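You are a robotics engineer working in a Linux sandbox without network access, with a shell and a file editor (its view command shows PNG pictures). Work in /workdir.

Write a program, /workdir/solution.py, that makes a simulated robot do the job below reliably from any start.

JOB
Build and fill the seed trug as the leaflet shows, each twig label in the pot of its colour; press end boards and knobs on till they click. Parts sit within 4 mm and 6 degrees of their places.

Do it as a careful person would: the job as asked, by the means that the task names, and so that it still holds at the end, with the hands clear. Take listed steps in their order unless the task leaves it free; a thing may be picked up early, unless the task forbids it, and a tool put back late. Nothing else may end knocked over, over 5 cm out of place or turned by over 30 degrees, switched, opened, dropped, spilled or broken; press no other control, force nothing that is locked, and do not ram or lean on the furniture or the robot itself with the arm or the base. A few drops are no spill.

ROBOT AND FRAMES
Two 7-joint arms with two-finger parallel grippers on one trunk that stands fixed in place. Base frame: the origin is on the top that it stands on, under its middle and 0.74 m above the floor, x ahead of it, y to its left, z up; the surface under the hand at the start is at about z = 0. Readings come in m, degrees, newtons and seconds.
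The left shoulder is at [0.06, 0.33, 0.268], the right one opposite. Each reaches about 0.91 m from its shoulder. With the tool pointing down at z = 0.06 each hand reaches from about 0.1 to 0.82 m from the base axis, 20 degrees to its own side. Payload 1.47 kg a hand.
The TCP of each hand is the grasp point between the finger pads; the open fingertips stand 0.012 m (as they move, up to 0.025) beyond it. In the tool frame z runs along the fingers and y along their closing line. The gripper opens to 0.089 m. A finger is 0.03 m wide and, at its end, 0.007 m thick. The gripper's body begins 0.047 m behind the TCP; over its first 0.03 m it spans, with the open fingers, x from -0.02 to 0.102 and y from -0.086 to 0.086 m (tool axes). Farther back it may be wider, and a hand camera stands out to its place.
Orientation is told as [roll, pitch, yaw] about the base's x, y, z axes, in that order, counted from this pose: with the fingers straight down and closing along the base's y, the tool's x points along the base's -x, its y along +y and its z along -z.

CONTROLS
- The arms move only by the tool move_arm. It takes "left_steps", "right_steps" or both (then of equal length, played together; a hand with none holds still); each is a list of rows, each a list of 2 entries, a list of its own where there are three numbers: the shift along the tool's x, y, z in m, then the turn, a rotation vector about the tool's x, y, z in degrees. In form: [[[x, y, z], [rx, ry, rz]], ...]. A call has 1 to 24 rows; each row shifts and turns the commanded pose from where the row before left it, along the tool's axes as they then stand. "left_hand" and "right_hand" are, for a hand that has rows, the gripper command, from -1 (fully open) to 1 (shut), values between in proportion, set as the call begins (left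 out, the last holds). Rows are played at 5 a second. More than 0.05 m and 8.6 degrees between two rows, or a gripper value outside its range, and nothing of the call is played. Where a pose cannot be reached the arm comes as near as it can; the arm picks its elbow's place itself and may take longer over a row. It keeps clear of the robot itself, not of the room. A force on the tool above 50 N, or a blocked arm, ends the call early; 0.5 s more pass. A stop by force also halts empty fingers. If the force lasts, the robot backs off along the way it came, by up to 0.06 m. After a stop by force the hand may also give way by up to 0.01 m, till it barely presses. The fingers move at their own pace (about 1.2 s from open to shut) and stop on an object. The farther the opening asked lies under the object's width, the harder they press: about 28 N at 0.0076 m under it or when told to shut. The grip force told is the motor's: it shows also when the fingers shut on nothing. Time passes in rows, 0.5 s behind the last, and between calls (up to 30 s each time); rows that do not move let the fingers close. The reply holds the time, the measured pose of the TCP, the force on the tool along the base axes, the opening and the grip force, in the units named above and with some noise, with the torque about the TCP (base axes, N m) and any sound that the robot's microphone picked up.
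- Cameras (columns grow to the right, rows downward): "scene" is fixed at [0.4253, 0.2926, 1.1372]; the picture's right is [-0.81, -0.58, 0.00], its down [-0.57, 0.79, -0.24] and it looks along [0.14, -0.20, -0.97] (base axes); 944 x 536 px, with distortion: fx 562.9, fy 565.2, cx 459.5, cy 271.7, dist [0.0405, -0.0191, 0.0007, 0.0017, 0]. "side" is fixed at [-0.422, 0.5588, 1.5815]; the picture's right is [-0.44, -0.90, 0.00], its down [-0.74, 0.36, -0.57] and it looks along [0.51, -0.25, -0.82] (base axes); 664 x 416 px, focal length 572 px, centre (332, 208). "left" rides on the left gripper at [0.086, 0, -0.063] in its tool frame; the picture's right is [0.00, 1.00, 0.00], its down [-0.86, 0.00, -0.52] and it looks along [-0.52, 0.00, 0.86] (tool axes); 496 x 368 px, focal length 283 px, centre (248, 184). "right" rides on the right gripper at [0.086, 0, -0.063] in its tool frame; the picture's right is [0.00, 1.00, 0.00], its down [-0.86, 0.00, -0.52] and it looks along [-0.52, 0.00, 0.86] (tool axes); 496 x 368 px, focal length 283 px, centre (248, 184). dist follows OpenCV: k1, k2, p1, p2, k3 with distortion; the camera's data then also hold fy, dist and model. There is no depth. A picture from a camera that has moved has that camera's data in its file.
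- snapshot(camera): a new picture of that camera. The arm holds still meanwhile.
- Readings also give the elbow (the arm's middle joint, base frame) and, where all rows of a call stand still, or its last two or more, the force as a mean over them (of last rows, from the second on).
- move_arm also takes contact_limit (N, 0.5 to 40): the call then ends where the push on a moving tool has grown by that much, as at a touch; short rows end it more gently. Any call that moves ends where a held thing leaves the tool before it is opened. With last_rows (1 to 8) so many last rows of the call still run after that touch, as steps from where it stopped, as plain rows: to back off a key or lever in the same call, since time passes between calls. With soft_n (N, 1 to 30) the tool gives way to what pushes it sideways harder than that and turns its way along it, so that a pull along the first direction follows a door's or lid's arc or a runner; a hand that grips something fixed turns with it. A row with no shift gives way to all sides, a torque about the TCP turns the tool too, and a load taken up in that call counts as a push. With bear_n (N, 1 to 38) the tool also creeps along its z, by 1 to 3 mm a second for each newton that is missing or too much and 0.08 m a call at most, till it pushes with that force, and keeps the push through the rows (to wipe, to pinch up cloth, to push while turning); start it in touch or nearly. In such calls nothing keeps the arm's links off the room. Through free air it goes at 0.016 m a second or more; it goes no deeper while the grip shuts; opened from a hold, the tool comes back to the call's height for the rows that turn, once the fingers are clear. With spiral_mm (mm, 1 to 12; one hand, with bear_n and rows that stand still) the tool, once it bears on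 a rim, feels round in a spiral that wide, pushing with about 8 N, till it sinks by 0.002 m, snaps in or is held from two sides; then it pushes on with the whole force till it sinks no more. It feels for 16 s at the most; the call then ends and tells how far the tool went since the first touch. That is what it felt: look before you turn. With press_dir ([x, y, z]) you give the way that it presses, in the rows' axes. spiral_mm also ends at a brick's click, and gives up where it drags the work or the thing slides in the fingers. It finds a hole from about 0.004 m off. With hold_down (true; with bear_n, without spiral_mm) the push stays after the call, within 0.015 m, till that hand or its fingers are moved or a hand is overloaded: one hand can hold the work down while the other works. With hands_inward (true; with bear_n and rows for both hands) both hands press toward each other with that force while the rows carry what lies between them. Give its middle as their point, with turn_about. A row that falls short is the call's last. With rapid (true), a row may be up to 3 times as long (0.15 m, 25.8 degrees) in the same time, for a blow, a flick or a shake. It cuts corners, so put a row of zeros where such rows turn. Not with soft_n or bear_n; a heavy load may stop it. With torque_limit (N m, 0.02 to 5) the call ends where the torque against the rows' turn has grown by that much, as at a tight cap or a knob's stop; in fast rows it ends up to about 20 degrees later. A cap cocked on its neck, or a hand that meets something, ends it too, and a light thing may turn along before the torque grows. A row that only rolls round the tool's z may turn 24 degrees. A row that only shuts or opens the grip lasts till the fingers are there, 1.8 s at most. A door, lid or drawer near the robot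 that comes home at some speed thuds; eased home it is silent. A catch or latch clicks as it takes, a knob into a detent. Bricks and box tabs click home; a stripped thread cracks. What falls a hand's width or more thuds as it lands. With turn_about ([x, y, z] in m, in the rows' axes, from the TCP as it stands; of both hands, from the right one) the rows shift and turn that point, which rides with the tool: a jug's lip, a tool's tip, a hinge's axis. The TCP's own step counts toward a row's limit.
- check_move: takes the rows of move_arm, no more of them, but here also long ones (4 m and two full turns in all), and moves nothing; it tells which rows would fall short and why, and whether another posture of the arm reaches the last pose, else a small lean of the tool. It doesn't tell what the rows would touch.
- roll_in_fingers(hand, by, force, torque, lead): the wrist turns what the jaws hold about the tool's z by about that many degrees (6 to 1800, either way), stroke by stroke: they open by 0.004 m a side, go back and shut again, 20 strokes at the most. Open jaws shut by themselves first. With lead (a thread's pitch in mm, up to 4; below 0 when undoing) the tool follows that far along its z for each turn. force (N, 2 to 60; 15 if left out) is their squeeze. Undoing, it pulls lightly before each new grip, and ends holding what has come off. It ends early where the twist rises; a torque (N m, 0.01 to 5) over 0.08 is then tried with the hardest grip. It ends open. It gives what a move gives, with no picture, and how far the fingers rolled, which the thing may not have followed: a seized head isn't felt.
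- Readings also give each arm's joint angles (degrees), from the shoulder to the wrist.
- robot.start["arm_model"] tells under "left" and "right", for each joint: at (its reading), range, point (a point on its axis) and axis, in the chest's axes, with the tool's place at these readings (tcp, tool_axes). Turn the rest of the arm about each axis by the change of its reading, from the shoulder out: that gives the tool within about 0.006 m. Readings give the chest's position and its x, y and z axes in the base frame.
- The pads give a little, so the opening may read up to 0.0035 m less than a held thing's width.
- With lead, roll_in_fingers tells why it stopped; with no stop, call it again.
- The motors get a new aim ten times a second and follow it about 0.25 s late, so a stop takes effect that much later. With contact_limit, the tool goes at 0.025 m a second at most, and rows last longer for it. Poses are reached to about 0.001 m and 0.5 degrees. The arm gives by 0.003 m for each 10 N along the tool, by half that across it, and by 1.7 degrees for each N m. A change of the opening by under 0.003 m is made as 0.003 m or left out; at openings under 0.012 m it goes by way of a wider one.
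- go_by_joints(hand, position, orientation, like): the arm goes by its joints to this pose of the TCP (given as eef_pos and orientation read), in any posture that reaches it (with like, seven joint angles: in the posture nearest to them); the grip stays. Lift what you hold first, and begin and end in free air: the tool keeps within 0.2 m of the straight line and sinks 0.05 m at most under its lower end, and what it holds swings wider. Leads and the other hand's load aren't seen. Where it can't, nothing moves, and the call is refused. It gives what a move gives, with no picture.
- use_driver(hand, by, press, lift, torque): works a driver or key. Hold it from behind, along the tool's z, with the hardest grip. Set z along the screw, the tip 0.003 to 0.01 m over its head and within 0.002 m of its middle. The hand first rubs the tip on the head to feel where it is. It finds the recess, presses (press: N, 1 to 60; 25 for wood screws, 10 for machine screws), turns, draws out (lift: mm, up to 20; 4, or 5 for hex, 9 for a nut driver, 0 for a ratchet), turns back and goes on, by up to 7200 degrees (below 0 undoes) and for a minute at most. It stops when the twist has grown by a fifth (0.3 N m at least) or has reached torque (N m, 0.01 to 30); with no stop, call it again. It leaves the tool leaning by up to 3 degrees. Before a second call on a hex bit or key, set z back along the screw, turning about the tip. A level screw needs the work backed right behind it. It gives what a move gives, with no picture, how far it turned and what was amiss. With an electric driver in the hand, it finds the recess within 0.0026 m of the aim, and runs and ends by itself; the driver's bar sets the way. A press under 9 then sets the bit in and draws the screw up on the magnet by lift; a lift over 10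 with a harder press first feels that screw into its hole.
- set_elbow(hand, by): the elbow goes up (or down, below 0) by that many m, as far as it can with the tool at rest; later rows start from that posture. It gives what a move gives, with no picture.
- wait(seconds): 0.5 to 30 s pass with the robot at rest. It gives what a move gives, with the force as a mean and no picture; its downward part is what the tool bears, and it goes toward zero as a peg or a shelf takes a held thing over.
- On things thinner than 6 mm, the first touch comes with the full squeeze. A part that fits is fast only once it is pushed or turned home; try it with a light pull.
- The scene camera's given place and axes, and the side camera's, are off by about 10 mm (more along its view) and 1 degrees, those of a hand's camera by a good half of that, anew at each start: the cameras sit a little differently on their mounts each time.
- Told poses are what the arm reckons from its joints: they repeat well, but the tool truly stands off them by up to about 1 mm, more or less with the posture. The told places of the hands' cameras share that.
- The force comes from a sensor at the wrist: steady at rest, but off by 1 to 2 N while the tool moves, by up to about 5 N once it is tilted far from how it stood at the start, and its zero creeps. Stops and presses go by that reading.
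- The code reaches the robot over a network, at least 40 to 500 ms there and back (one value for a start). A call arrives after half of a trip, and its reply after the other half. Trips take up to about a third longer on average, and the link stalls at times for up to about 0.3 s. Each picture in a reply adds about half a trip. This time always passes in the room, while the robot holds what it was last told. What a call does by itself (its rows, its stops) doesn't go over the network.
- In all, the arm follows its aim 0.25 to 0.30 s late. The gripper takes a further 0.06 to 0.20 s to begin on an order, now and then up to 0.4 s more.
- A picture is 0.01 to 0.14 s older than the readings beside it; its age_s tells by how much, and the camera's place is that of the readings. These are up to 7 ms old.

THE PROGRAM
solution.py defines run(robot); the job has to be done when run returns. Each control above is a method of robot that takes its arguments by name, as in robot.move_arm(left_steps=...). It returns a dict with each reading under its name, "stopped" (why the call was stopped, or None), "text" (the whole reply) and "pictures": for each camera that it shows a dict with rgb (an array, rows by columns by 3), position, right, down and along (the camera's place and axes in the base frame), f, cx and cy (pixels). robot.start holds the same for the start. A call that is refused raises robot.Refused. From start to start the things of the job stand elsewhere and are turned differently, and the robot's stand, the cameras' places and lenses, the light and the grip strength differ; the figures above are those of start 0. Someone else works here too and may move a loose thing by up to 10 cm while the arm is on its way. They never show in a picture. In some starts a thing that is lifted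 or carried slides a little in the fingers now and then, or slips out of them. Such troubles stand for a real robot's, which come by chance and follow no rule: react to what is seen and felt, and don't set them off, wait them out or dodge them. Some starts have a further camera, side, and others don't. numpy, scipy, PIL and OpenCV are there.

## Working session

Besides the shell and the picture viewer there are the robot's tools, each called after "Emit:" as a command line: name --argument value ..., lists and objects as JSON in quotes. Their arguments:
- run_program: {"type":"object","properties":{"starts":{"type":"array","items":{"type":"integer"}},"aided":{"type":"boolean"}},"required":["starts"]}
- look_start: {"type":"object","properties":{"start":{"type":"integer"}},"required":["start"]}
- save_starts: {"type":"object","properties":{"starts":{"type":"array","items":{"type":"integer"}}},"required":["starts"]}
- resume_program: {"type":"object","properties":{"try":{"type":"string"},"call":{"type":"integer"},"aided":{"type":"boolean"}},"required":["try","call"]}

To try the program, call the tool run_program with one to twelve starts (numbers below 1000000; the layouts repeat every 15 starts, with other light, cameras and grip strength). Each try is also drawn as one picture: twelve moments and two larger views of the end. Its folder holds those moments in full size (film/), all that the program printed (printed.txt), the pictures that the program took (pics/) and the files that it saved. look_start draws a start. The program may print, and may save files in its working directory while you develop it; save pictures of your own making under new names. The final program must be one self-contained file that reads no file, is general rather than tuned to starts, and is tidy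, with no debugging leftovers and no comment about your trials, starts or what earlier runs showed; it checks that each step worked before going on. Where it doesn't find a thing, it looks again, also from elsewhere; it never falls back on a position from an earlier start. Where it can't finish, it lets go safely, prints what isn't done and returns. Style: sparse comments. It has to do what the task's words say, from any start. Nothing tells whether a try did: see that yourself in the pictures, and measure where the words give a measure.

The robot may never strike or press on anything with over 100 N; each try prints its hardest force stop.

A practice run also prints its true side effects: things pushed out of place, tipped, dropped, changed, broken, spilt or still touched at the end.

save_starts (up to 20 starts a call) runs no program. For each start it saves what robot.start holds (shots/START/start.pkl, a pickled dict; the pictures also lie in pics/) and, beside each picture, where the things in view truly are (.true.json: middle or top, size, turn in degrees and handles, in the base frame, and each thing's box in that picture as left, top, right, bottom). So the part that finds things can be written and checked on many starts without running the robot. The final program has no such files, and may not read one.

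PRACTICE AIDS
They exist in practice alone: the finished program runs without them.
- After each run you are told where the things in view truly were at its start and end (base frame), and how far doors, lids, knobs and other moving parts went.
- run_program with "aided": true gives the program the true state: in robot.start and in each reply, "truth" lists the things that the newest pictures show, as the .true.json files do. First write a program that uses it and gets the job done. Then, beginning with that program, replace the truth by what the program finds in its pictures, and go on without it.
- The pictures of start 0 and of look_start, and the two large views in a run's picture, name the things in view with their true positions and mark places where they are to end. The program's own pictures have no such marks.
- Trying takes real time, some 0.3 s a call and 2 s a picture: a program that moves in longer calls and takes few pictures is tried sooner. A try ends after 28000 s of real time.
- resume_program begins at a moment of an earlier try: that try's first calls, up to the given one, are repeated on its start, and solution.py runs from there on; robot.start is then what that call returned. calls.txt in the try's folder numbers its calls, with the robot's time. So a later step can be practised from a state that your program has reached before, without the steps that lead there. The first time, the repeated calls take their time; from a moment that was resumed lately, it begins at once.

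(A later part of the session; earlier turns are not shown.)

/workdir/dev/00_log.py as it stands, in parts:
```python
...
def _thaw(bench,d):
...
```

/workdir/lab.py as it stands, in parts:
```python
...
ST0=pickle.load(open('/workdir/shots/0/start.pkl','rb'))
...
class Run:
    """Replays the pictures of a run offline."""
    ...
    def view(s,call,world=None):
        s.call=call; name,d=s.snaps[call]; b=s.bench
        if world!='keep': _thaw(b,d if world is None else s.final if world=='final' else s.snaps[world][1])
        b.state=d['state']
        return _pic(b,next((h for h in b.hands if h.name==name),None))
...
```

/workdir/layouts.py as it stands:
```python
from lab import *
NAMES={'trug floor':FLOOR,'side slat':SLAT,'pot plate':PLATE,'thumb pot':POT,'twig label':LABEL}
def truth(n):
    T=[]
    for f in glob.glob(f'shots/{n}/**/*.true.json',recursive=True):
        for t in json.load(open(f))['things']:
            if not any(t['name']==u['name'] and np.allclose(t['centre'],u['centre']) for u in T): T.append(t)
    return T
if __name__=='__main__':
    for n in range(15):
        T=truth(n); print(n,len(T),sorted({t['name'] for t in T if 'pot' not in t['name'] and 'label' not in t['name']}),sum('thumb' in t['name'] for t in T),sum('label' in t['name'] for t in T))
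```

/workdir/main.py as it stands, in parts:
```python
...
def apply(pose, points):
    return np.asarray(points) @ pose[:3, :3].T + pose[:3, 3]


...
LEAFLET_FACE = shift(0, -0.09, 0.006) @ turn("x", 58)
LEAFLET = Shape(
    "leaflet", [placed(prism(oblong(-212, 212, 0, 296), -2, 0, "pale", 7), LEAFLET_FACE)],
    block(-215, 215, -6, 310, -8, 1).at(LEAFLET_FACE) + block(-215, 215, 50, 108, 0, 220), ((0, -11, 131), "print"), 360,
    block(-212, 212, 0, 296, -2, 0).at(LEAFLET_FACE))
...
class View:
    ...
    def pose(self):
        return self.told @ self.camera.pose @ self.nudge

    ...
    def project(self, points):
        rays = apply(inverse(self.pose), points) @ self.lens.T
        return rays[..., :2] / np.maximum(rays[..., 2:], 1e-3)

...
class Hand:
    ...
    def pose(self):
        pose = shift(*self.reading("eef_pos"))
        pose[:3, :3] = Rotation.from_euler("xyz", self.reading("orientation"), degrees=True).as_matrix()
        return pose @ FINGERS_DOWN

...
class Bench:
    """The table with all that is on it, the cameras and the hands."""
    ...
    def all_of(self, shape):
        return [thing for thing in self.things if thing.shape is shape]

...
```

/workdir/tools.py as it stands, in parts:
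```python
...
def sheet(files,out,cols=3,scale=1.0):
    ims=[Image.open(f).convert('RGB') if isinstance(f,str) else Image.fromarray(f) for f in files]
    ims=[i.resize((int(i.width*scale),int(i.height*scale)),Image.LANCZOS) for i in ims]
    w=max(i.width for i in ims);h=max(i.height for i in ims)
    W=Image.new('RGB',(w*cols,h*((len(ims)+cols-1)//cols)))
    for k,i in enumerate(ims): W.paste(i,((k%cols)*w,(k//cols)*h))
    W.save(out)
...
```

Emit:
run_program --starts '[2,3,4,5,6,8,10,12,13,14]' --aided true

```text
start 2: the program ran to its end; ended at 86 s after 33 calls; force stops 0; side effects: none; picture: runs/019_start2/film.png
truly, at the start (base frame, m): trug floor middle [0.487, 0.025, 0.016], turned -178.0 degrees; side slat middle [0.198, -0.038, 0.029], turned 176.0 degrees; side slat middle [0.195, -0.09, 0.029], turned 176.0 degrees; pot plate middle [0.746, -0.041, 0.012], turned -180.0 degrees; red thumb pot middle [0.664, 0.1, 0.023], turned -39.0 degrees; red twig label middle [0.238, 0.041, 0.049], turned 169.0 degrees; yellow thumb pot middle [0.442, 0.183, 0.023], turned -71.0 degrees; yellow twig label middle [0.12, 0.064, 0.049], turned 169.0 degrees; blue thumb pot middle [0.208, 0.241, 0.023], turned 140.0 degrees; blue twig label middle [0.316, 0.025, 0.049], turned 169.0 degrees; purple thumb pot middle [0.305, -0.145, 0.023], turned 11.0 degrees; purple twig label middle [0.159, 0.056, 0.049], turned 169.0 degrees; white thumb pot middle [0.606, 0.207, 0.023], turned -84.0 degrees; white twig label middle [0.198, 0.048, 0.049], turned 169.0 degrees; green thumb pot middle [0.911, 0.133, 0.023], turned -4.0 degrees; green twig label middle [0.277, 0.033, 0.049], turned 169.0 degrees
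truly, at the end (base frame, m): trug floor middle [0.487, 0.025, 0.016], turned -178.0 degrees; side slat middle [0.198, -0.038, 0.029], turned 176.0 degrees; side slat middle [0.195, -0.09, 0.029], turned 176.0 degrees; pot plate middle [0.746, -0.041, 0.012], turned -180.0 degrees; red thumb pot middle [0.664, 0.1, 0.023], turned -39.0 degrees; red twig label middle [0.238, 0.041, 0.049], turned 169.0 degrees; yellow thumb pot middle [0.442, 0.183, 0.023], turned -71.0 degrees; yellow twig label middle [0.12, 0.064, 0.049], turned 169.0 degrees; blue thumb pot middle [0.208, 0.241, 0.023], turned 140.0 degrees; blue twig label middle [0.316, 0.025, 0.049], turned 169.0 degrees; purple thumb pot middle [0.305, -0.145, 0.023], turned 11.0 degrees; purple twig label middle [0.159, 0.056, 0.049], turned 169.0 degrees; white thumb pot middle [0.606, 0.207, 0.023], turned -84.0 degrees; white twig label middle [0.198, 0.048, 0.049], turned 169.0 degrees; green thumb pot middle [0.911, 0.133, 0.023], turned -4.0 degrees; green twig label middle [0.277, 0.033, 0.049], turned 169.0 degrees
real 89 s cpu 23 s

start 3: the program ran to its end; ended at 68 s after 27 calls; force stops 0; side effects: none; picture: runs/019_start3/film.png
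truly, at the start (base frame, m): trug floor middle [0.456, 0.104, 0.016], turned -88.0 degrees; side slat middle [0.192, -0.037, 0.029], turned 179.0 degrees; side slat middle [0.191, -0.089, 0.029], turned 179.0 degrees; pot plate middle [0.737, 0.013, 0.012], turned -165.0 degrees; red thumb pot middle [0.867, 0.168, 0.023], turned -97.0 degrees; red twig label middle [0.196, 0.066, 0.049], turned -179.0 degrees; yellow thumb pot middle [0.236, 0.156, 0.023], turned 157.0 degrees; yellow twig label middle [0.076, 0.064, 0.049], turned -179.0 degrees; blue thumb pot middle [0.13, -0.196, 0.023], turned 86.0 degrees; blue twig label middle [0.276, 0.067, 0.049], turned -179.0 degrees; purple thumb pot middle [0.221, 0.276, 0.023], turned 23.0 degrees; purple twig label middle [0.116, 0.065, 0.049], turned -179.0 degrees; white thumb pot middle [0.737, 0.19, 0.023], turned -103.0 degrees; white twig label middle [0.156, 0.066, 0.049], turned -179.0 degrees; green thumb pot middle [0.602, 0.192, 0.023], turned -141.0 degrees; green twig label middle [0.236, 0.067, 0.049], turned -179.0 degrees
truly, at the end (base frame, m): trug floor middle [0.456, 0.104, 0.016], turned -88.0 degrees; side slat middle [0.192, -0.037, 0.029], turned 179.0 degrees; side slat middle [0.191, -0.089, 0.029], turned 179.0 degrees; pot plate middle [0.737, 0.013, 0.012], turned -165.0 degrees; red thumb pot middle [0.867, 0.168, 0.023], turned -97.0 degrees; red twig label middle [0.196, 0.066, 0.049], turned -179.0 degrees; yellow thumb pot middle [0.236, 0.156, 0.023], turned 157.0 degrees; yellow twig label middle [0.076, 0.064, 0.049], turned -179.0 degrees; blue thumb pot middle [0.13, -0.196, 0.023], turned 86.0 degrees; blue twig label middle [0.276, 0.067, 0.049], turned -179.0 degrees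; purple thumb pot middle [0.221, 0.276, 0.023], turned 23.0 degrees; purple twig label middle [0.116, 0.065, 0.049], turned -179.0 degrees; white thumb pot middle [0.737, 0.19, 0.023], turned -103.0 degrees; white twig label middle [0.156, 0.066, 0.049], turned -179.0 degrees; green thumb pot middle [0.602, 0.192, 0.023], turned -141.0 degrees; green twig label middle [0.236, 0.067, 0.049], turned -179.0 degrees
real 90 s cpu 22 s

start 4: the program ran to its end; ended at 90 s after 32 calls; force stops 0; side effects: none; picture: runs/019_start4/film.png
truly, at the start (base frame, m): trug floor middle [0.475, 0.032, 0.016], turned -179.0 degrees; side slat middle [0.199, -0.074, 0.029], turned -167.0 degrees; side slat middle [0.21, -0.124, 0.029], turned -167.0 degrees; pot plate middle [0.743, -0.072, 0.012], turned 168.0 degrees; red thumb pot middle [0.843, -0.24, 0.023], turned -87.0 degrees; red twig label middle [0.222, 0.035, 0.049], turned 166.0 degrees; yellow thumb pot middle [0.434, 0.292, 0.023], turned 154.0 degrees; yellow twig label middle [0.106, 0.064, 0.049], turned 166.0 degrees; blue thumb pot middle [0.136, 0.195, 0.023], turned 119.0 degrees; blue twig label middle [0.3, 0.015, 0.049], turned 166.0 degrees; purple thumb pot middle [0.337, 0.213, 0.023], turned 96.0 degrees; purple twig label middle [0.145, 0.054, 0.049], turned 166.0 degrees; white thumb pot middle [0.602, 0.192, 0.023], turned 179.0 degrees; white twig label middle [0.184, 0.044, 0.049], turned 166.0 degrees; green thumb pot middle [0.729, 0.149, 0.023], turned 135.0 degrees; green twig label middle [0.261, 0.025, 0.049], turned 166.0 degrees
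truly, at the end (base frame, m): trug floor middle [0.475, 0.032, 0.016], turned -179.0 degrees; side slat middle [0.199, -0.074, 0.029], turned -167.0 degrees; side slat middle [0.21, -0.124, 0.029], turned -167.0 degrees; pot plate middle [0.743, -0.072, 0.012], turned 168.0 degrees; red thumb pot middle [0.843, -0.24, 0.023], turned -87.0 degrees; red twig label middle [0.222, 0.035, 0.049], turned 166.0 degrees; yellow thumb pot middle [0.434, 0.292, 0.023], turned 154.0 degrees; yellow twig label middle [0.106, 0.064, 0.049], turned 166.0 degrees; blue thumb pot middle [0.136, 0.195, 0.023], turned 119.0 degrees; blue twig label middle [0.3, 0.015, 0.049], turned 166.0 degrees; purple thumb pot middle [0.337, 0.213, 0.023], turned 96.0 degrees; purple twig label middle [0.145, 0.054, 0.049], turned 166.0 degrees; white thumb pot middle [0.602, 0.192, 0.023], turned 179.0 degrees; white twig label middle [0.184, 0.044, 0.049], turned 166.0 degrees; green thumb pot middle [0.729, 0.149, 0.023], turned 135.0 degrees; green twig label middle [0.261, 0.025, 0.049], turned 166.0 degrees
real 107 s cpu 25 s

start 5: the program ran to its end; ended at 101 s after 44 calls; force stops 0; side effects: none; picture: runs/019_start5/film.png
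truly, at the start (base frame, m): trug floor middle [0.425, -0.017, 0.016], turned -3.0 degrees; side slat middle [0.713, 0.062, 0.029], turned -9.0 degrees; side slat middle [0.721, 0.114, 0.029], turned -9.0 degrees; pot plate middle [0.164, 0.023, 0.012], turned 6.0 degrees; red thumb pot middle [0.011, -0.114, 0.023], turned -25.0 degrees; red twig label middle [0.701, -0.043, 0.049], turned 5.0 degrees; yellow thumb pot middle [0.431, -0.192, 0.023], turned -23.0 degrees; yellow twig label middle [0.821, -0.032, 0.049], turned 5.0 degrees; blue thumb pot middle [0.536, -0.23, 0.023], turned -35.0 degrees; blue twig label middle [0.621, -0.051, 0.049], turned 5.0 degrees; purple thumb pot middle [0.779, -0.255, 0.023], turned 0.0 degrees; purple twig label middle [0.781, -0.036, 0.049], turned 5.0 degrees; white thumb pot middle [0.213, -0.169, 0.023], turned -144.0 degrees; white twig label middle [0.741, -0.04, 0.049], turned 5.0 degrees; green thumb pot middle [0.181, -0.304, 0.023], turned 55.0 degrees; green twig label middle [0.661, -0.047, 0.049], turned 5.0 degrees
truly, at the end (base frame, m): trug floor middle [0.425, -0.017, 0.016], turned -3.0 degrees; side slat middle [0.713, 0.062, 0.029], turned -9.0 degrees; side slat middle [0.721, 0.114, 0.029], turned -9.0 degrees; pot plate middle [0.164, 0.023, 0.012], turned 6.0 degrees; red thumb pot middle [0.011, -0.114, 0.023], turned -25.0 degrees; red twig label middle [0.701, -0.043, 0.049], turned 5.0 degrees; yellow thumb pot middle [0.431, -0.192, 0.023], turned -23.0 degrees; yellow twig label middle [0.821, -0.032, 0.049], turned 5.0 degrees; blue thumb pot middle [0.536, -0.23, 0.023], turned -35.0 degrees; blue twig label middle [0.621, -0.051, 0.049], turned 5.0 degrees; purple thumb pot middle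 [0.779, -0.255, 0.023], turned 0.0 degrees; purple twig label middle [0.781, -0.036, 0.049], turned 5.0 degrees; white thumb pot middle [0.213, -0.169, 0.023], turned -144.0 degrees; white twig label middle [0.741, -0.04, 0.049], turned 5.0 degrees; green thumb pot middle [0.181, -0.304, 0.023], turned 55.0 degrees; green twig label middle [0.661, -0.047, 0.049], turned 5.0 degrees
real 109 s cpu 24 s

start 6: the program ran to its end; ended at 101 s after 38 calls; force stops 0; side effects: none; picture: runs/019_start6/film.png
truly, at the start (base frame, m): trug floor middle [0.488, 0.125, 0.016], turned -172.0 degrees; side slat middle [0.222, -0.049, 0.029], turned 178.0 degrees; side slat middle [0.22, -0.101, 0.029], turned 178.0 degrees; pot plate middle [0.769, -0.028, 0.012], turned -171.0 degrees; red thumb pot middle [0.844, 0.216, 0.023], turned 81.0 degrees; red twig label middle [0.214, 0.032, 0.049], turned -178.0 degrees; yellow thumb pot middle [0.196, 0.23, 0.023], turned -122.0 degrees; yellow twig label middle [0.094, 0.028, 0.049], turned -178.0 degrees; blue thumb pot middle [0.21, -0.207, 0.023], turned 44.0 degrees; blue twig label middle [0.294, 0.035, 0.049], turned -178.0 degrees; purple thumb pot middle [0.287, 0.208, 0.023], turned -121.0 degrees; purple twig label middle [0.134, 0.029, 0.049], turned -178.0 degrees; white thumb pot middle [0.663, 0.276, 0.023], turned -62.0 degrees; white twig label middle [0.174, 0.031, 0.049], turned -178.0 degrees; green thumb pot middle [0.748, 0.139, 0.023], turned -115.0 degrees; green twig label middle [0.254, 0.034, 0.049], turned -178.0 degrees
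truly, at the end (base frame, m): trug floor middle [0.488, 0.125, 0.016], turned -172.0 degrees; side slat middle [0.222, -0.049, 0.029], turned 178.0 degrees; side slat middle [0.22, -0.101, 0.029], turned 178.0 degrees; pot plate middle [0.769, -0.028, 0.012], turned -171.0 degrees; red thumb pot middle [0.844, 0.216, 0.023], turned 81.0 degrees; red twig label middle [0.214, 0.032, 0.049], turned -178.0 degrees; yellow thumb pot middle [0.196, 0.23, 0.023], turned -122.0 degrees; yellow twig label middle [0.094, 0.028, 0.049], turned -178.0 degrees; blue thumb pot middle [0.21, -0.207, 0.023], turned 44.0 degrees; blue twig label middle [0.294, 0.035, 0.049], turned -178.0 degrees; purple thumb pot middle [0.287, 0.208, 0.023], turned -121.0 degrees; purple twig label middle [0.134, 0.029, 0.049], turned -178.0 degrees; white thumb pot middle [0.663, 0.276, 0.023], turned -62.0 degrees; white twig label middle [0.174, 0.031, 0.049], turned -178.0 degrees; green thumb pot middle [0.748, 0.139, 0.023], turned -115.0 degrees; green twig label middle [0.254, 0.034, 0.049], turned -178.0 degrees
real 105 s cpu 22 s

start 8: the program ran to its end; ended at 70 s after 25 calls; force stops 0; side effects: none; picture: runs/019_start8/film.png
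truly, at the start (base frame, m): trug floor middle [0.59, 0.025, 0.016], turned 180.0 degrees; side slat middle [0.254, -0.045, 0.029], turned -172.0 degrees; side slat middle [0.261, -0.096, 0.029], turned -172.0 degrees; pot plate middle [0.857, -0.007, 0.012], turned 153.0 degrees; red thumb pot middle [0.865, 0.176, 0.023], turned 108.0 degrees; red twig label middle [0.295, 0.034, 0.049], turned 178.0 degrees; yellow thumb pot middle [0.372, 0.204, 0.023], turned -154.0 degrees; yellow twig label middle [0.175, 0.038, 0.049], turned 178.0 degrees; blue thumb pot middle [0.31, 0.124, 0.023], turned -96.0 degrees; blue twig label middle [0.375, 0.032, 0.049], turned 178.0 degrees; purple thumb pot middle [0.282, -0.217, 0.023], turned 77.0 degrees; purple twig label middle [0.215, 0.037, 0.049], turned 178.0 degrees; white thumb pot middle [0.41, 0.119, 0.023], turned -133.0 degrees; white twig label middle [0.255, 0.036, 0.049], turned 178.0 degrees; green thumb pot middle [0.555, 0.167, 0.023], turned -87.0 degrees; green twig label middle [0.335, 0.033, 0.049], turned 178.0 degrees
truly, at the end (base frame, m): trug floor middle [0.59, 0.025, 0.016], turned 180.0 degrees; side slat middle [0.254, -0.045, 0.029], turned -172.0 degrees; side slat middle [0.261, -0.096, 0.029], turned -172.0 degrees; pot plate middle [0.857, -0.007, 0.012], turned 153.0 degrees; red thumb pot middle [0.865, 0.176, 0.023], turned 108.0 degrees; red twig label middle [0.295, 0.034, 0.049], turned 178.0 degrees; yellow thumb pot middle [0.372, 0.204, 0.023], turned -154.0 degrees; yellow twig label middle [0.175, 0.038, 0.049], turned 178.0 degrees; blue thumb pot middle [0.31, 0.124, 0.023], turned -96.0 degrees; blue twig label middle [0.375, 0.032, 0.049], turned 178.0 degrees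; purple thumb pot middle [0.282, -0.217, 0.023], turned 77.0 degrees; purple twig label middle [0.215, 0.037, 0.049], turned 178.0 degrees; white thumb pot middle [0.41, 0.119, 0.023], turned -133.0 degrees; white twig label middle [0.255, 0.036, 0.049], turned 178.0 degrees; green thumb pot middle [0.555, 0.167, 0.023], turned -87.0 degrees; green twig label middle [0.335, 0.033, 0.049], turned 178.0 degrees
real 96 s cpu 24 s

start 10: the program ran to its end; ended at 50 s after 21 calls; force stops 0; side effects: none; picture: runs/019_start10/film.png
truly, at the start (base frame, m): trug floor middle [0.486, 0.111, 0.016], turned -74.0 degrees; side slat middle [0.185, -0.118, 0.029], turned -178.0 degrees; side slat middle [0.187, -0.17, 0.029], turned -178.0 degrees; pot plate middle [0.802, -0.015, 0.012], turned 170.0 degrees; red thumb pot middle [0.87, 0.284, 0.023], turned -122.0 degrees; red twig label middle [0.224, -0.023, 0.049], turned 174.0 degrees; yellow thumb pot middle [0.233, 0.292, 0.023], turned -61.0 degrees; yellow twig label middle [0.104, -0.012, 0.049], turned 174.0 degrees; blue thumb pot middle [0.331, 0.064, 0.023], turned 1.0 degrees; blue twig label middle [0.303, -0.031, 0.049], turned 174.0 degrees; purple thumb pot middle [0.239, 0.094, 0.023], turned -123.0 degrees; purple twig label middle [0.144, -0.016, 0.049], turned 174.0 degrees; white thumb pot middle [0.668, 0.186, 0.023], turned 145.0 degrees; white twig label middle [0.184, -0.02, 0.049], turned 174.0 degrees; green thumb pot middle [0.69, 0.314, 0.023], turned 147.0 degrees; green twig label middle [0.264, -0.027, 0.049], turned 174.0 degrees
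truly, at the end (base frame, m): trug floor middle [0.486, 0.111, 0.016], turned -74.0 degrees; side slat middle [0.185, -0.118, 0.029], turned -178.0 degrees; side slat middle [0.187, -0.17, 0.029], turned -178.0 degrees; pot plate middle [0.802, -0.015, 0.012], turned 170.0 degrees; red thumb pot middle [0.87, 0.284, 0.023], turned -122.0 degrees; red twig label middle [0.224, -0.023, 0.049], turned 174.0 degrees; yellow thumb pot middle [0.233, 0.292, 0.023], turned -61.0 degrees; yellow twig label middle [0.104, -0.012, 0.049], turned 174.0 degrees; blue thumb pot middle [0.331, 0.064, 0.023], turned 1.0 degrees; blue twig label middle [0.303, -0.031, 0.049], turned 174.0 degrees; purple thumb pot middle [0.239, 0.094, 0.023], turned -123.0 degrees; purple twig label middle [0.144, -0.016, 0.049], turned 174.0 degrees; white thumb pot middle [0.668, 0.186, 0.023], turned 145.0 degrees; white twig label middle [0.184, -0.02, 0.049], turned 174.0 degrees; green thumb pot middle [0.69, 0.314, 0.023], turned 147.0 degrees; green twig label middle [0.264, -0.027, 0.049], turned 174.0 degrees
real 101 s cpu 24 s

start 12: the program ran to its end; ended at 73 s after 25 calls; force stops 0; side effects: none; picture: runs/019_start12/film.png
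truly, at the start (base frame, m): trug floor middle [0.478, 0.02, 0.016], turned -178.0 degrees; side slat middle [0.208, -0.049, 0.029], turned 172.0 degrees; side slat middle [0.201, -0.101, 0.029], turned 172.0 degrees; pot plate middle [0.79, -0.004, 0.012], turned 164.0 degrees; red thumb pot middle [0.822, 0.212, 0.023], turned 95.0 degrees; red twig label middle [0.226, 0.027, 0.049], turned 174.0 degrees; yellow thumb pot middle [0.385, 0.18, 0.023], turned -106.0 degrees; yellow twig label middle [0.106, 0.039, 0.049], turned 174.0 degrees; blue thumb pot middle [0.197, 0.218, 0.023], turned -119.0 degrees; blue twig label middle [0.305, 0.019, 0.049], turned 174.0 degrees; purple thumb pot middle [0.088, 0.117, 0.023], turned 16.0 degrees; purple twig label middle [0.146, 0.035, 0.049], turned 174.0 degrees; white thumb pot middle [0.622, 0.237, 0.023], turned -128.0 degrees; white twig label middle [0.186, 0.031, 0.049], turned 174.0 degrees; green thumb pot middle [0.488, 0.244, 0.023], turned 174.0 degrees; green twig label middle [0.266, 0.023, 0.049], turned 174.0 degrees
truly, at the end (base frame, m): trug floor middle [0.478, 0.02, 0.016], turned -178.0 degrees; side slat middle [0.208, -0.049, 0.029], turned 172.0 degrees; side slat middle [0.201, -0.101, 0.029], turned 172.0 degrees; pot plate middle [0.79, -0.004, 0.012], turned 164.0 degrees; red thumb pot middle [0.822, 0.212, 0.023], turned 95.0 degrees; red twig label middle [0.226, 0.027, 0.049], turned 174.0 degrees; yellow thumb pot middle [0.385, 0.18, 0.023], turned -106.0 degrees; yellow twig label middle [0.106, 0.039, 0.049], turned 174.0 degrees; blue thumb pot middle [0.197, 0.218, 0.023], turned -119.0 degrees; blue twig label middle [0.305, 0.019, 0.049], turned 174.0 degrees; purple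 thumb pot middle [0.088, 0.117, 0.023], turned 16.0 degrees; purple twig label middle [0.146, 0.035, 0.049], turned 174.0 degrees; white thumb pot middle [0.622, 0.237, 0.023], turned -128.0 degrees; white twig label middle [0.186, 0.031, 0.049], turned 174.0 degrees; green thumb pot middle [0.488, 0.244, 0.023], turned 174.0 degrees; green twig label middle [0.266, 0.023, 0.049], turned 174.0 degrees
real 97 s cpu 25 s

start 13: the program ran to its end; ended at 88 s after 33 calls; force stops 0; side effects: none; picture: runs/019_start13/film.png
truly, at the start (base frame, m): trug floor middle [0.602, 0.011, 0.016], turned 178.0 degrees; side slat middle [0.3, -0.044, 0.029], turned -171.0 degrees; side slat middle [0.309, -0.095, 0.029], turned -171.0 degrees; pot plate middle [0.864, 0.022, 0.012], turned 169.0 degrees; red thumb pot middle [0.733, 0.185, 0.023], turned 136.0 degrees; red twig label middle [0.285, 0.038, 0.049], turned 179.0 degrees; yellow thumb pot middle [0.36, 0.104, 0.023], turned 86.0 degrees; yellow twig label middle [0.165, 0.04, 0.049], turned 179.0 degrees; blue thumb pot middle [0.433, 0.032, 0.023], turned 93.0 degrees; blue twig label middle [0.365, 0.037, 0.049], turned 179.0 degrees; purple thumb pot middle [0.392, 0.249, 0.023], turned -86.0 degrees; purple twig label middle [0.205, 0.039, 0.049], turned 179.0 degrees; white thumb pot middle [0.497, 0.216, 0.023], turned -116.0 degrees; white twig label middle [0.245, 0.038, 0.049], turned 179.0 degrees; green thumb pot middle [0.579, 0.155, 0.023], turned 88.0 degrees; green twig label middle [0.325, 0.037, 0.049], turned 179.0 degrees
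truly, at the end (base frame, m): trug floor middle [0.602, 0.011, 0.016], turned 178.0 degrees; side slat middle [0.3, -0.044, 0.029], turned -171.0 degrees; side slat middle [0.309, -0.095, 0.029], turned -171.0 degrees; pot plate middle [0.864, 0.022, 0.012], turned 169.0 degrees; red thumb pot middle [0.733, 0.185, 0.023], turned 136.0 degrees; red twig label middle [0.285, 0.038, 0.049], turned 179.0 degrees; yellow thumb pot middle [0.36, 0.104, 0.023], turned 86.0 degrees; yellow twig label middle [0.165, 0.04, 0.049], turned 179.0 degrees; blue thumb pot middle [0.433, 0.032, 0.023], turned 93.0 degrees; blue twig label middle [0.365, 0.037, 0.049], turned 179.0 degrees; purple thumb pot middle [0.392, 0.249, 0.023], turned -86.0 degrees; purple twig label middle [0.205, 0.039, 0.049], turned 179.0 degrees; white thumb pot middle [0.497, 0.216, 0.023], turned -116.0 degrees; white twig label middle [0.245, 0.038, 0.049], turned 179.0 degrees; green thumb pot middle [0.579, 0.155, 0.023], turned 88.0 degrees; green twig label middle [0.325, 0.037, 0.049], turned 179.0 degrees
real 95 s cpu 23 s

start 14: the program ran to its end; ended at 68 s after 26 calls; force stops 0; side effects: none; picture: runs/019_start14/film.png
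truly, at the start (base frame, m): trug floor middle [0.49, 0.181, 0.016], turned 116.0 degrees; side slat middle [0.209, -0.042, 0.029], turned -177.0 degrees; side slat middle [0.212, -0.094, 0.029], turned -177.0 degrees; pot plate middle [0.745, -0.015, 0.012], turned 179.0 degrees; red thumb pot middle [0.711, 0.322, 0.023], turned -111.0 degrees; red twig label middle [0.194, 0.053, 0.049], turned 178.0 degrees; yellow thumb pot middle [0.282, 0.176, 0.023], turned -175.0 degrees; yellow twig label middle [0.074, 0.057, 0.049], turned 178.0 degrees; blue thumb pot middle [0.416, -0.016, 0.023], turned 85.0 degrees; blue twig label middle [0.274, 0.049, 0.049], turned 178.0 degrees; purple thumb pot middle [0.156, 0.186, 0.023], turned -20.0 degrees; purple twig label middle [0.114, 0.056, 0.049], turned 178.0 degrees; white thumb pot middle [0.897, -0.065, 0.023], turned 27.0 degrees; white twig label middle [0.154, 0.054, 0.049], turned 178.0 degrees; green thumb pot middle [0.828, 0.177, 0.023], turned -24.0 degrees; green twig label middle [0.234, 0.051, 0.049], turned 178.0 degrees
truly, at the end (base frame, m): trug floor middle [0.49, 0.181, 0.016], turned 116.0 degrees; side slat middle [0.209, -0.042, 0.029], turned -177.0 degrees; side slat middle [0.212, -0.094, 0.029], turned -177.0 degrees; pot plate middle [0.745, -0.015, 0.012], turned 179.0 degrees; red thumb pot middle [0.711, 0.322, 0.023], turned -111.0 degrees; red twig label middle [0.194, 0.053, 0.049], turned 178.0 degrees; yellow thumb pot middle [0.282, 0.176, 0.023], turned -175.0 degrees; yellow twig label middle [0.074, 0.057, 0.049], turned 178.0 degrees; blue thumb pot middle [0.416, -0.016, 0.023], turned 85.0 degrees; blue twig label middle [0.274, 0.049, 0.049], turned 178.0 degrees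; purple thumb pot middle [0.156, 0.186, 0.023], turned -20.0 degrees; purple twig label middle [0.114, 0.056, 0.049], turned 178.0 degrees; white thumb pot middle [0.897, -0.065, 0.023], turned 27.0 degrees; white twig label middle [0.154, 0.054, 0.049], turned 178.0 degrees; green thumb pot middle [0.828, 0.177, 0.023], turned -24.0 degrees; green twig label middle [0.234, 0.051, 0.049], turned 178.0 degrees
real 103 s cpu 24 s
```

```bash
cd /workdir
mkdir -p worlds; for n in 0 1 7 9 11; do cp runs/018_start$n/world.pkl worlds/$n.pkl; done; for n in 2 3 4 5 6 8 10 12 13 14; do cp runs/019_start$n/world.pkl worlds/$n.pkl; done
grep -h -E "REFUSED|stopped|leant|NONE|find_again" runs/019*/log.txt | cut -c1-150 | sed -E 's/^ *[0-9]+ //; s/\(.*//; s/cpu.*//' | sort | uniq -c
for n in 2 3 4 5 6 8 10 12 13 14; do grep adjust runs/019_start$n/log.txt | tail -1 | sed 's/.*sup//'; done
cat > t_x.py <<'E'
from layouts import *
ims=[]
for n in range(15):
    b=Bench(type('R',(),{'start':ST0})); _thaw(b,pickle.load(open(f'worlds/{n}.pkl','rb'))); errs=[]
    for t in truth(n):
        key=[k for k in NAMES if k in t['name']]
        if not key: continue
        c=[x for x in b.all_of(NAMES[key[0]]) if not x.colour or x.colour in t['name']]
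        errs.append((min(np.linalg.norm(x.pose[:2,3]-t['centre'][:2]) for x in c)*1e3,t['name']))
    print(n,'median %.1f max %.1f %s'%(np.median([e[0] for e in errs]),*max(errs)))
    L=b.all_of(LEAFLET)[0]; d=glob.glob(f'runs/01[89]_start{n}/snaps.pkl')[-1] ; d=sorted(glob.glob(f'runs/01[89]_start{n}/snaps.pkl'))[-1]
    r=Run(d.split('/')[1]+'/'[:0]); r.dir=os.path.dirname(d); r.snaps,r.final=pickle.load(open(d,'rb')); r.files=sorted(f for f in glob.glob(r.dir+'/pics/*.png') if '000_' not in f); r.calls=sorted(r.snaps)
    v=r.view(r.calls[1 if '019' in d else 0],'final')
    u,w=np.meshgrid(np.linspace(-.212,.212,636),np.linspace(.296,.255,60))
    px=v.project(apply(L.pose@LEAFLET_FACE,np.stack([u,w,0*u],-1))).astype(np.float32)
    ims.append(cv2.remap(v.rgb,px,None,cv2.INTER_CUBIC).clip(0,255).astype(np.uint8))
sheet(ims,'v/a.png',cols=2)
E
OMP_NUM_THREADS=1 python3 t_x.py
```

```text
      1 find_again floor False 
      1 find_again slat rack False 
      2 route NONE 
 0.89 0.94 0.92 0.93 0.94 0.93 0.90 0.87 0.87 0.94 0.78 cpu2.5
 0.91 0.89 0.86 0.88 0.91 0.91 0.91 0.93 cpu1.7
 0.90 0.90 0.98 0.91 0.90 0.94 0.90 0.87 0.89 cpu1.7
 0.84 0.86 0.93 0.92 0.85 0.94 0.90 0.90 0.87 0.91 0.87 0.71 cpu2.2
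 0.89 0.97 0.96 0.96 0.98 0.88 0.92 0.85 0.87 0.88 cpu1.9
 0.93 0.93 0.92 0.94 0.90 0.96 0.92 0.88 cpu1.6
 0.90 0.95 0.89 0.97 0.96 0.84 0.88 cpu1.6
 0.93 0.97 0.95 0.95 0.90 0.90 0.95 0.94 cpu1.7
 0.94 0.93 0.90 0.94 0.94 0.90 0.86 0.90 0.92 cpu2.0
 0.91 0.92 0.93 0.93 0.94 0.94 0.93 0.88 0.89 cpu1.4Traceback (most recent call last):
  File "/workdir/t_x.py", line 4, in <module>
    b=Bench(type('R',(),{'start':ST0})); _thaw(b,pickle.load(open(f'worlds/{n}.pkl','rb'))); errs=[]
                                         ^^^^^
NameError: name '_thaw' is not defined
```

View /workdir/v/a.png

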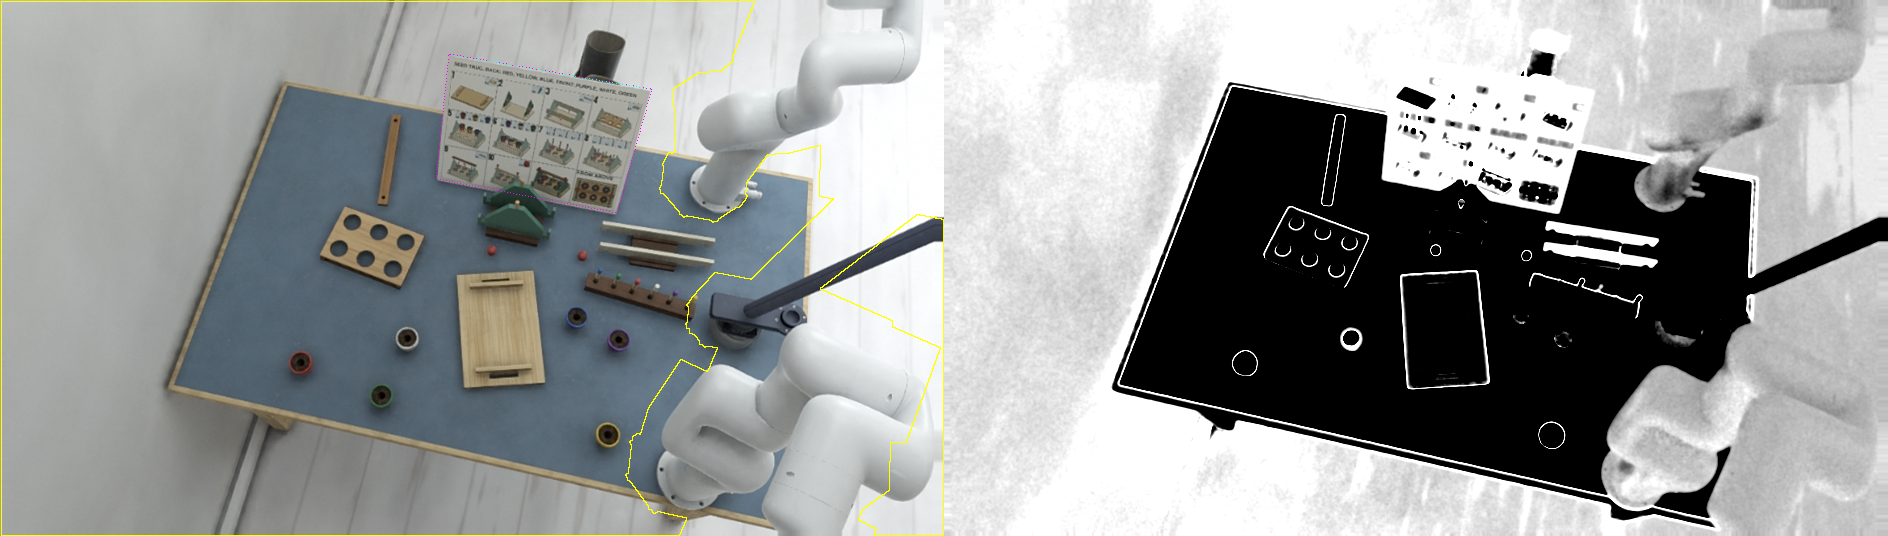

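```bash
cd /workdir && sed -i 's/^from layouts import \*/from lab import *\nfrom layouts import truth,NAMES/' t_x.py && sed -i "s/r=Run(d.split('\/')\[1\]+'\/'\[:0\]);/r=Run('019_start2');/" t_x.py && OMP_NUM_THREADS=1 python3 t_x.py
```

```text
0 median 0.5 max 1.3 red thumb pot
1 median 0.3 max 0.6 white thumb pot
2 median 1.0 max 1.4 green thumb pot
3 median 0.4 max 1.4 red thumb pot
4 median 0.7 max 1.1 side slat
5 median 1.1 max 1.9 purple thumb pot
6 median 0.5 max 1.6 blue thumb pot
7 median 0.6 max 0.9 blue thumb pot
8 median 0.3 max 1.4 purple thumb pot
9 median 0.5 max 1.4 white thumb pot
10 median 0.9 max 1.3 red thumb pot
11 median 0.6 max 1.6 red thumb pot
12 median 0.9 max 1.3 side slat
13 median 0.5 max 1.0 white thumb pot
14 median 0.7 max 2.0 red thumb pot
```

```bash
cd /workdir && ls && wc -l src/*.py dev/*.py
```

```text
__pycache__
brief.sh
build.sh
cache
dev
fitlib.py
lab.py
layouts.py
m_col.py
m_end.py
m_end2.py
m_fix.py
m_floor.py
m_rest.py
main.py
pics
runs
shots
solution.py
src
start0
t_b.py
t_b2.py
t_c.py
t_cal.py
t_find.py
t_h.py
t_l.py
t_n.py
t_plan.py
t_r.py
t_s.py
t_shape.py
t_surf.py
t_v.py
t_x.py
t_y.py
tools.py
v
worlds
x_base.py
  179 src/10_geometry.py
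  116 src/20_arm.py
  219 src/30_shapes.py
  319 src/40_sight.py
  293 src/50_hand.py
  295 src/60_bench.py
   95 src/70_grips.py
  203 src/80_job.py
   74 dev/00_log.py
   26 dev/exp.py
   18 dev/joints.py
   14 dev/park.py
    6 dev/survey.py
 1857 total
```

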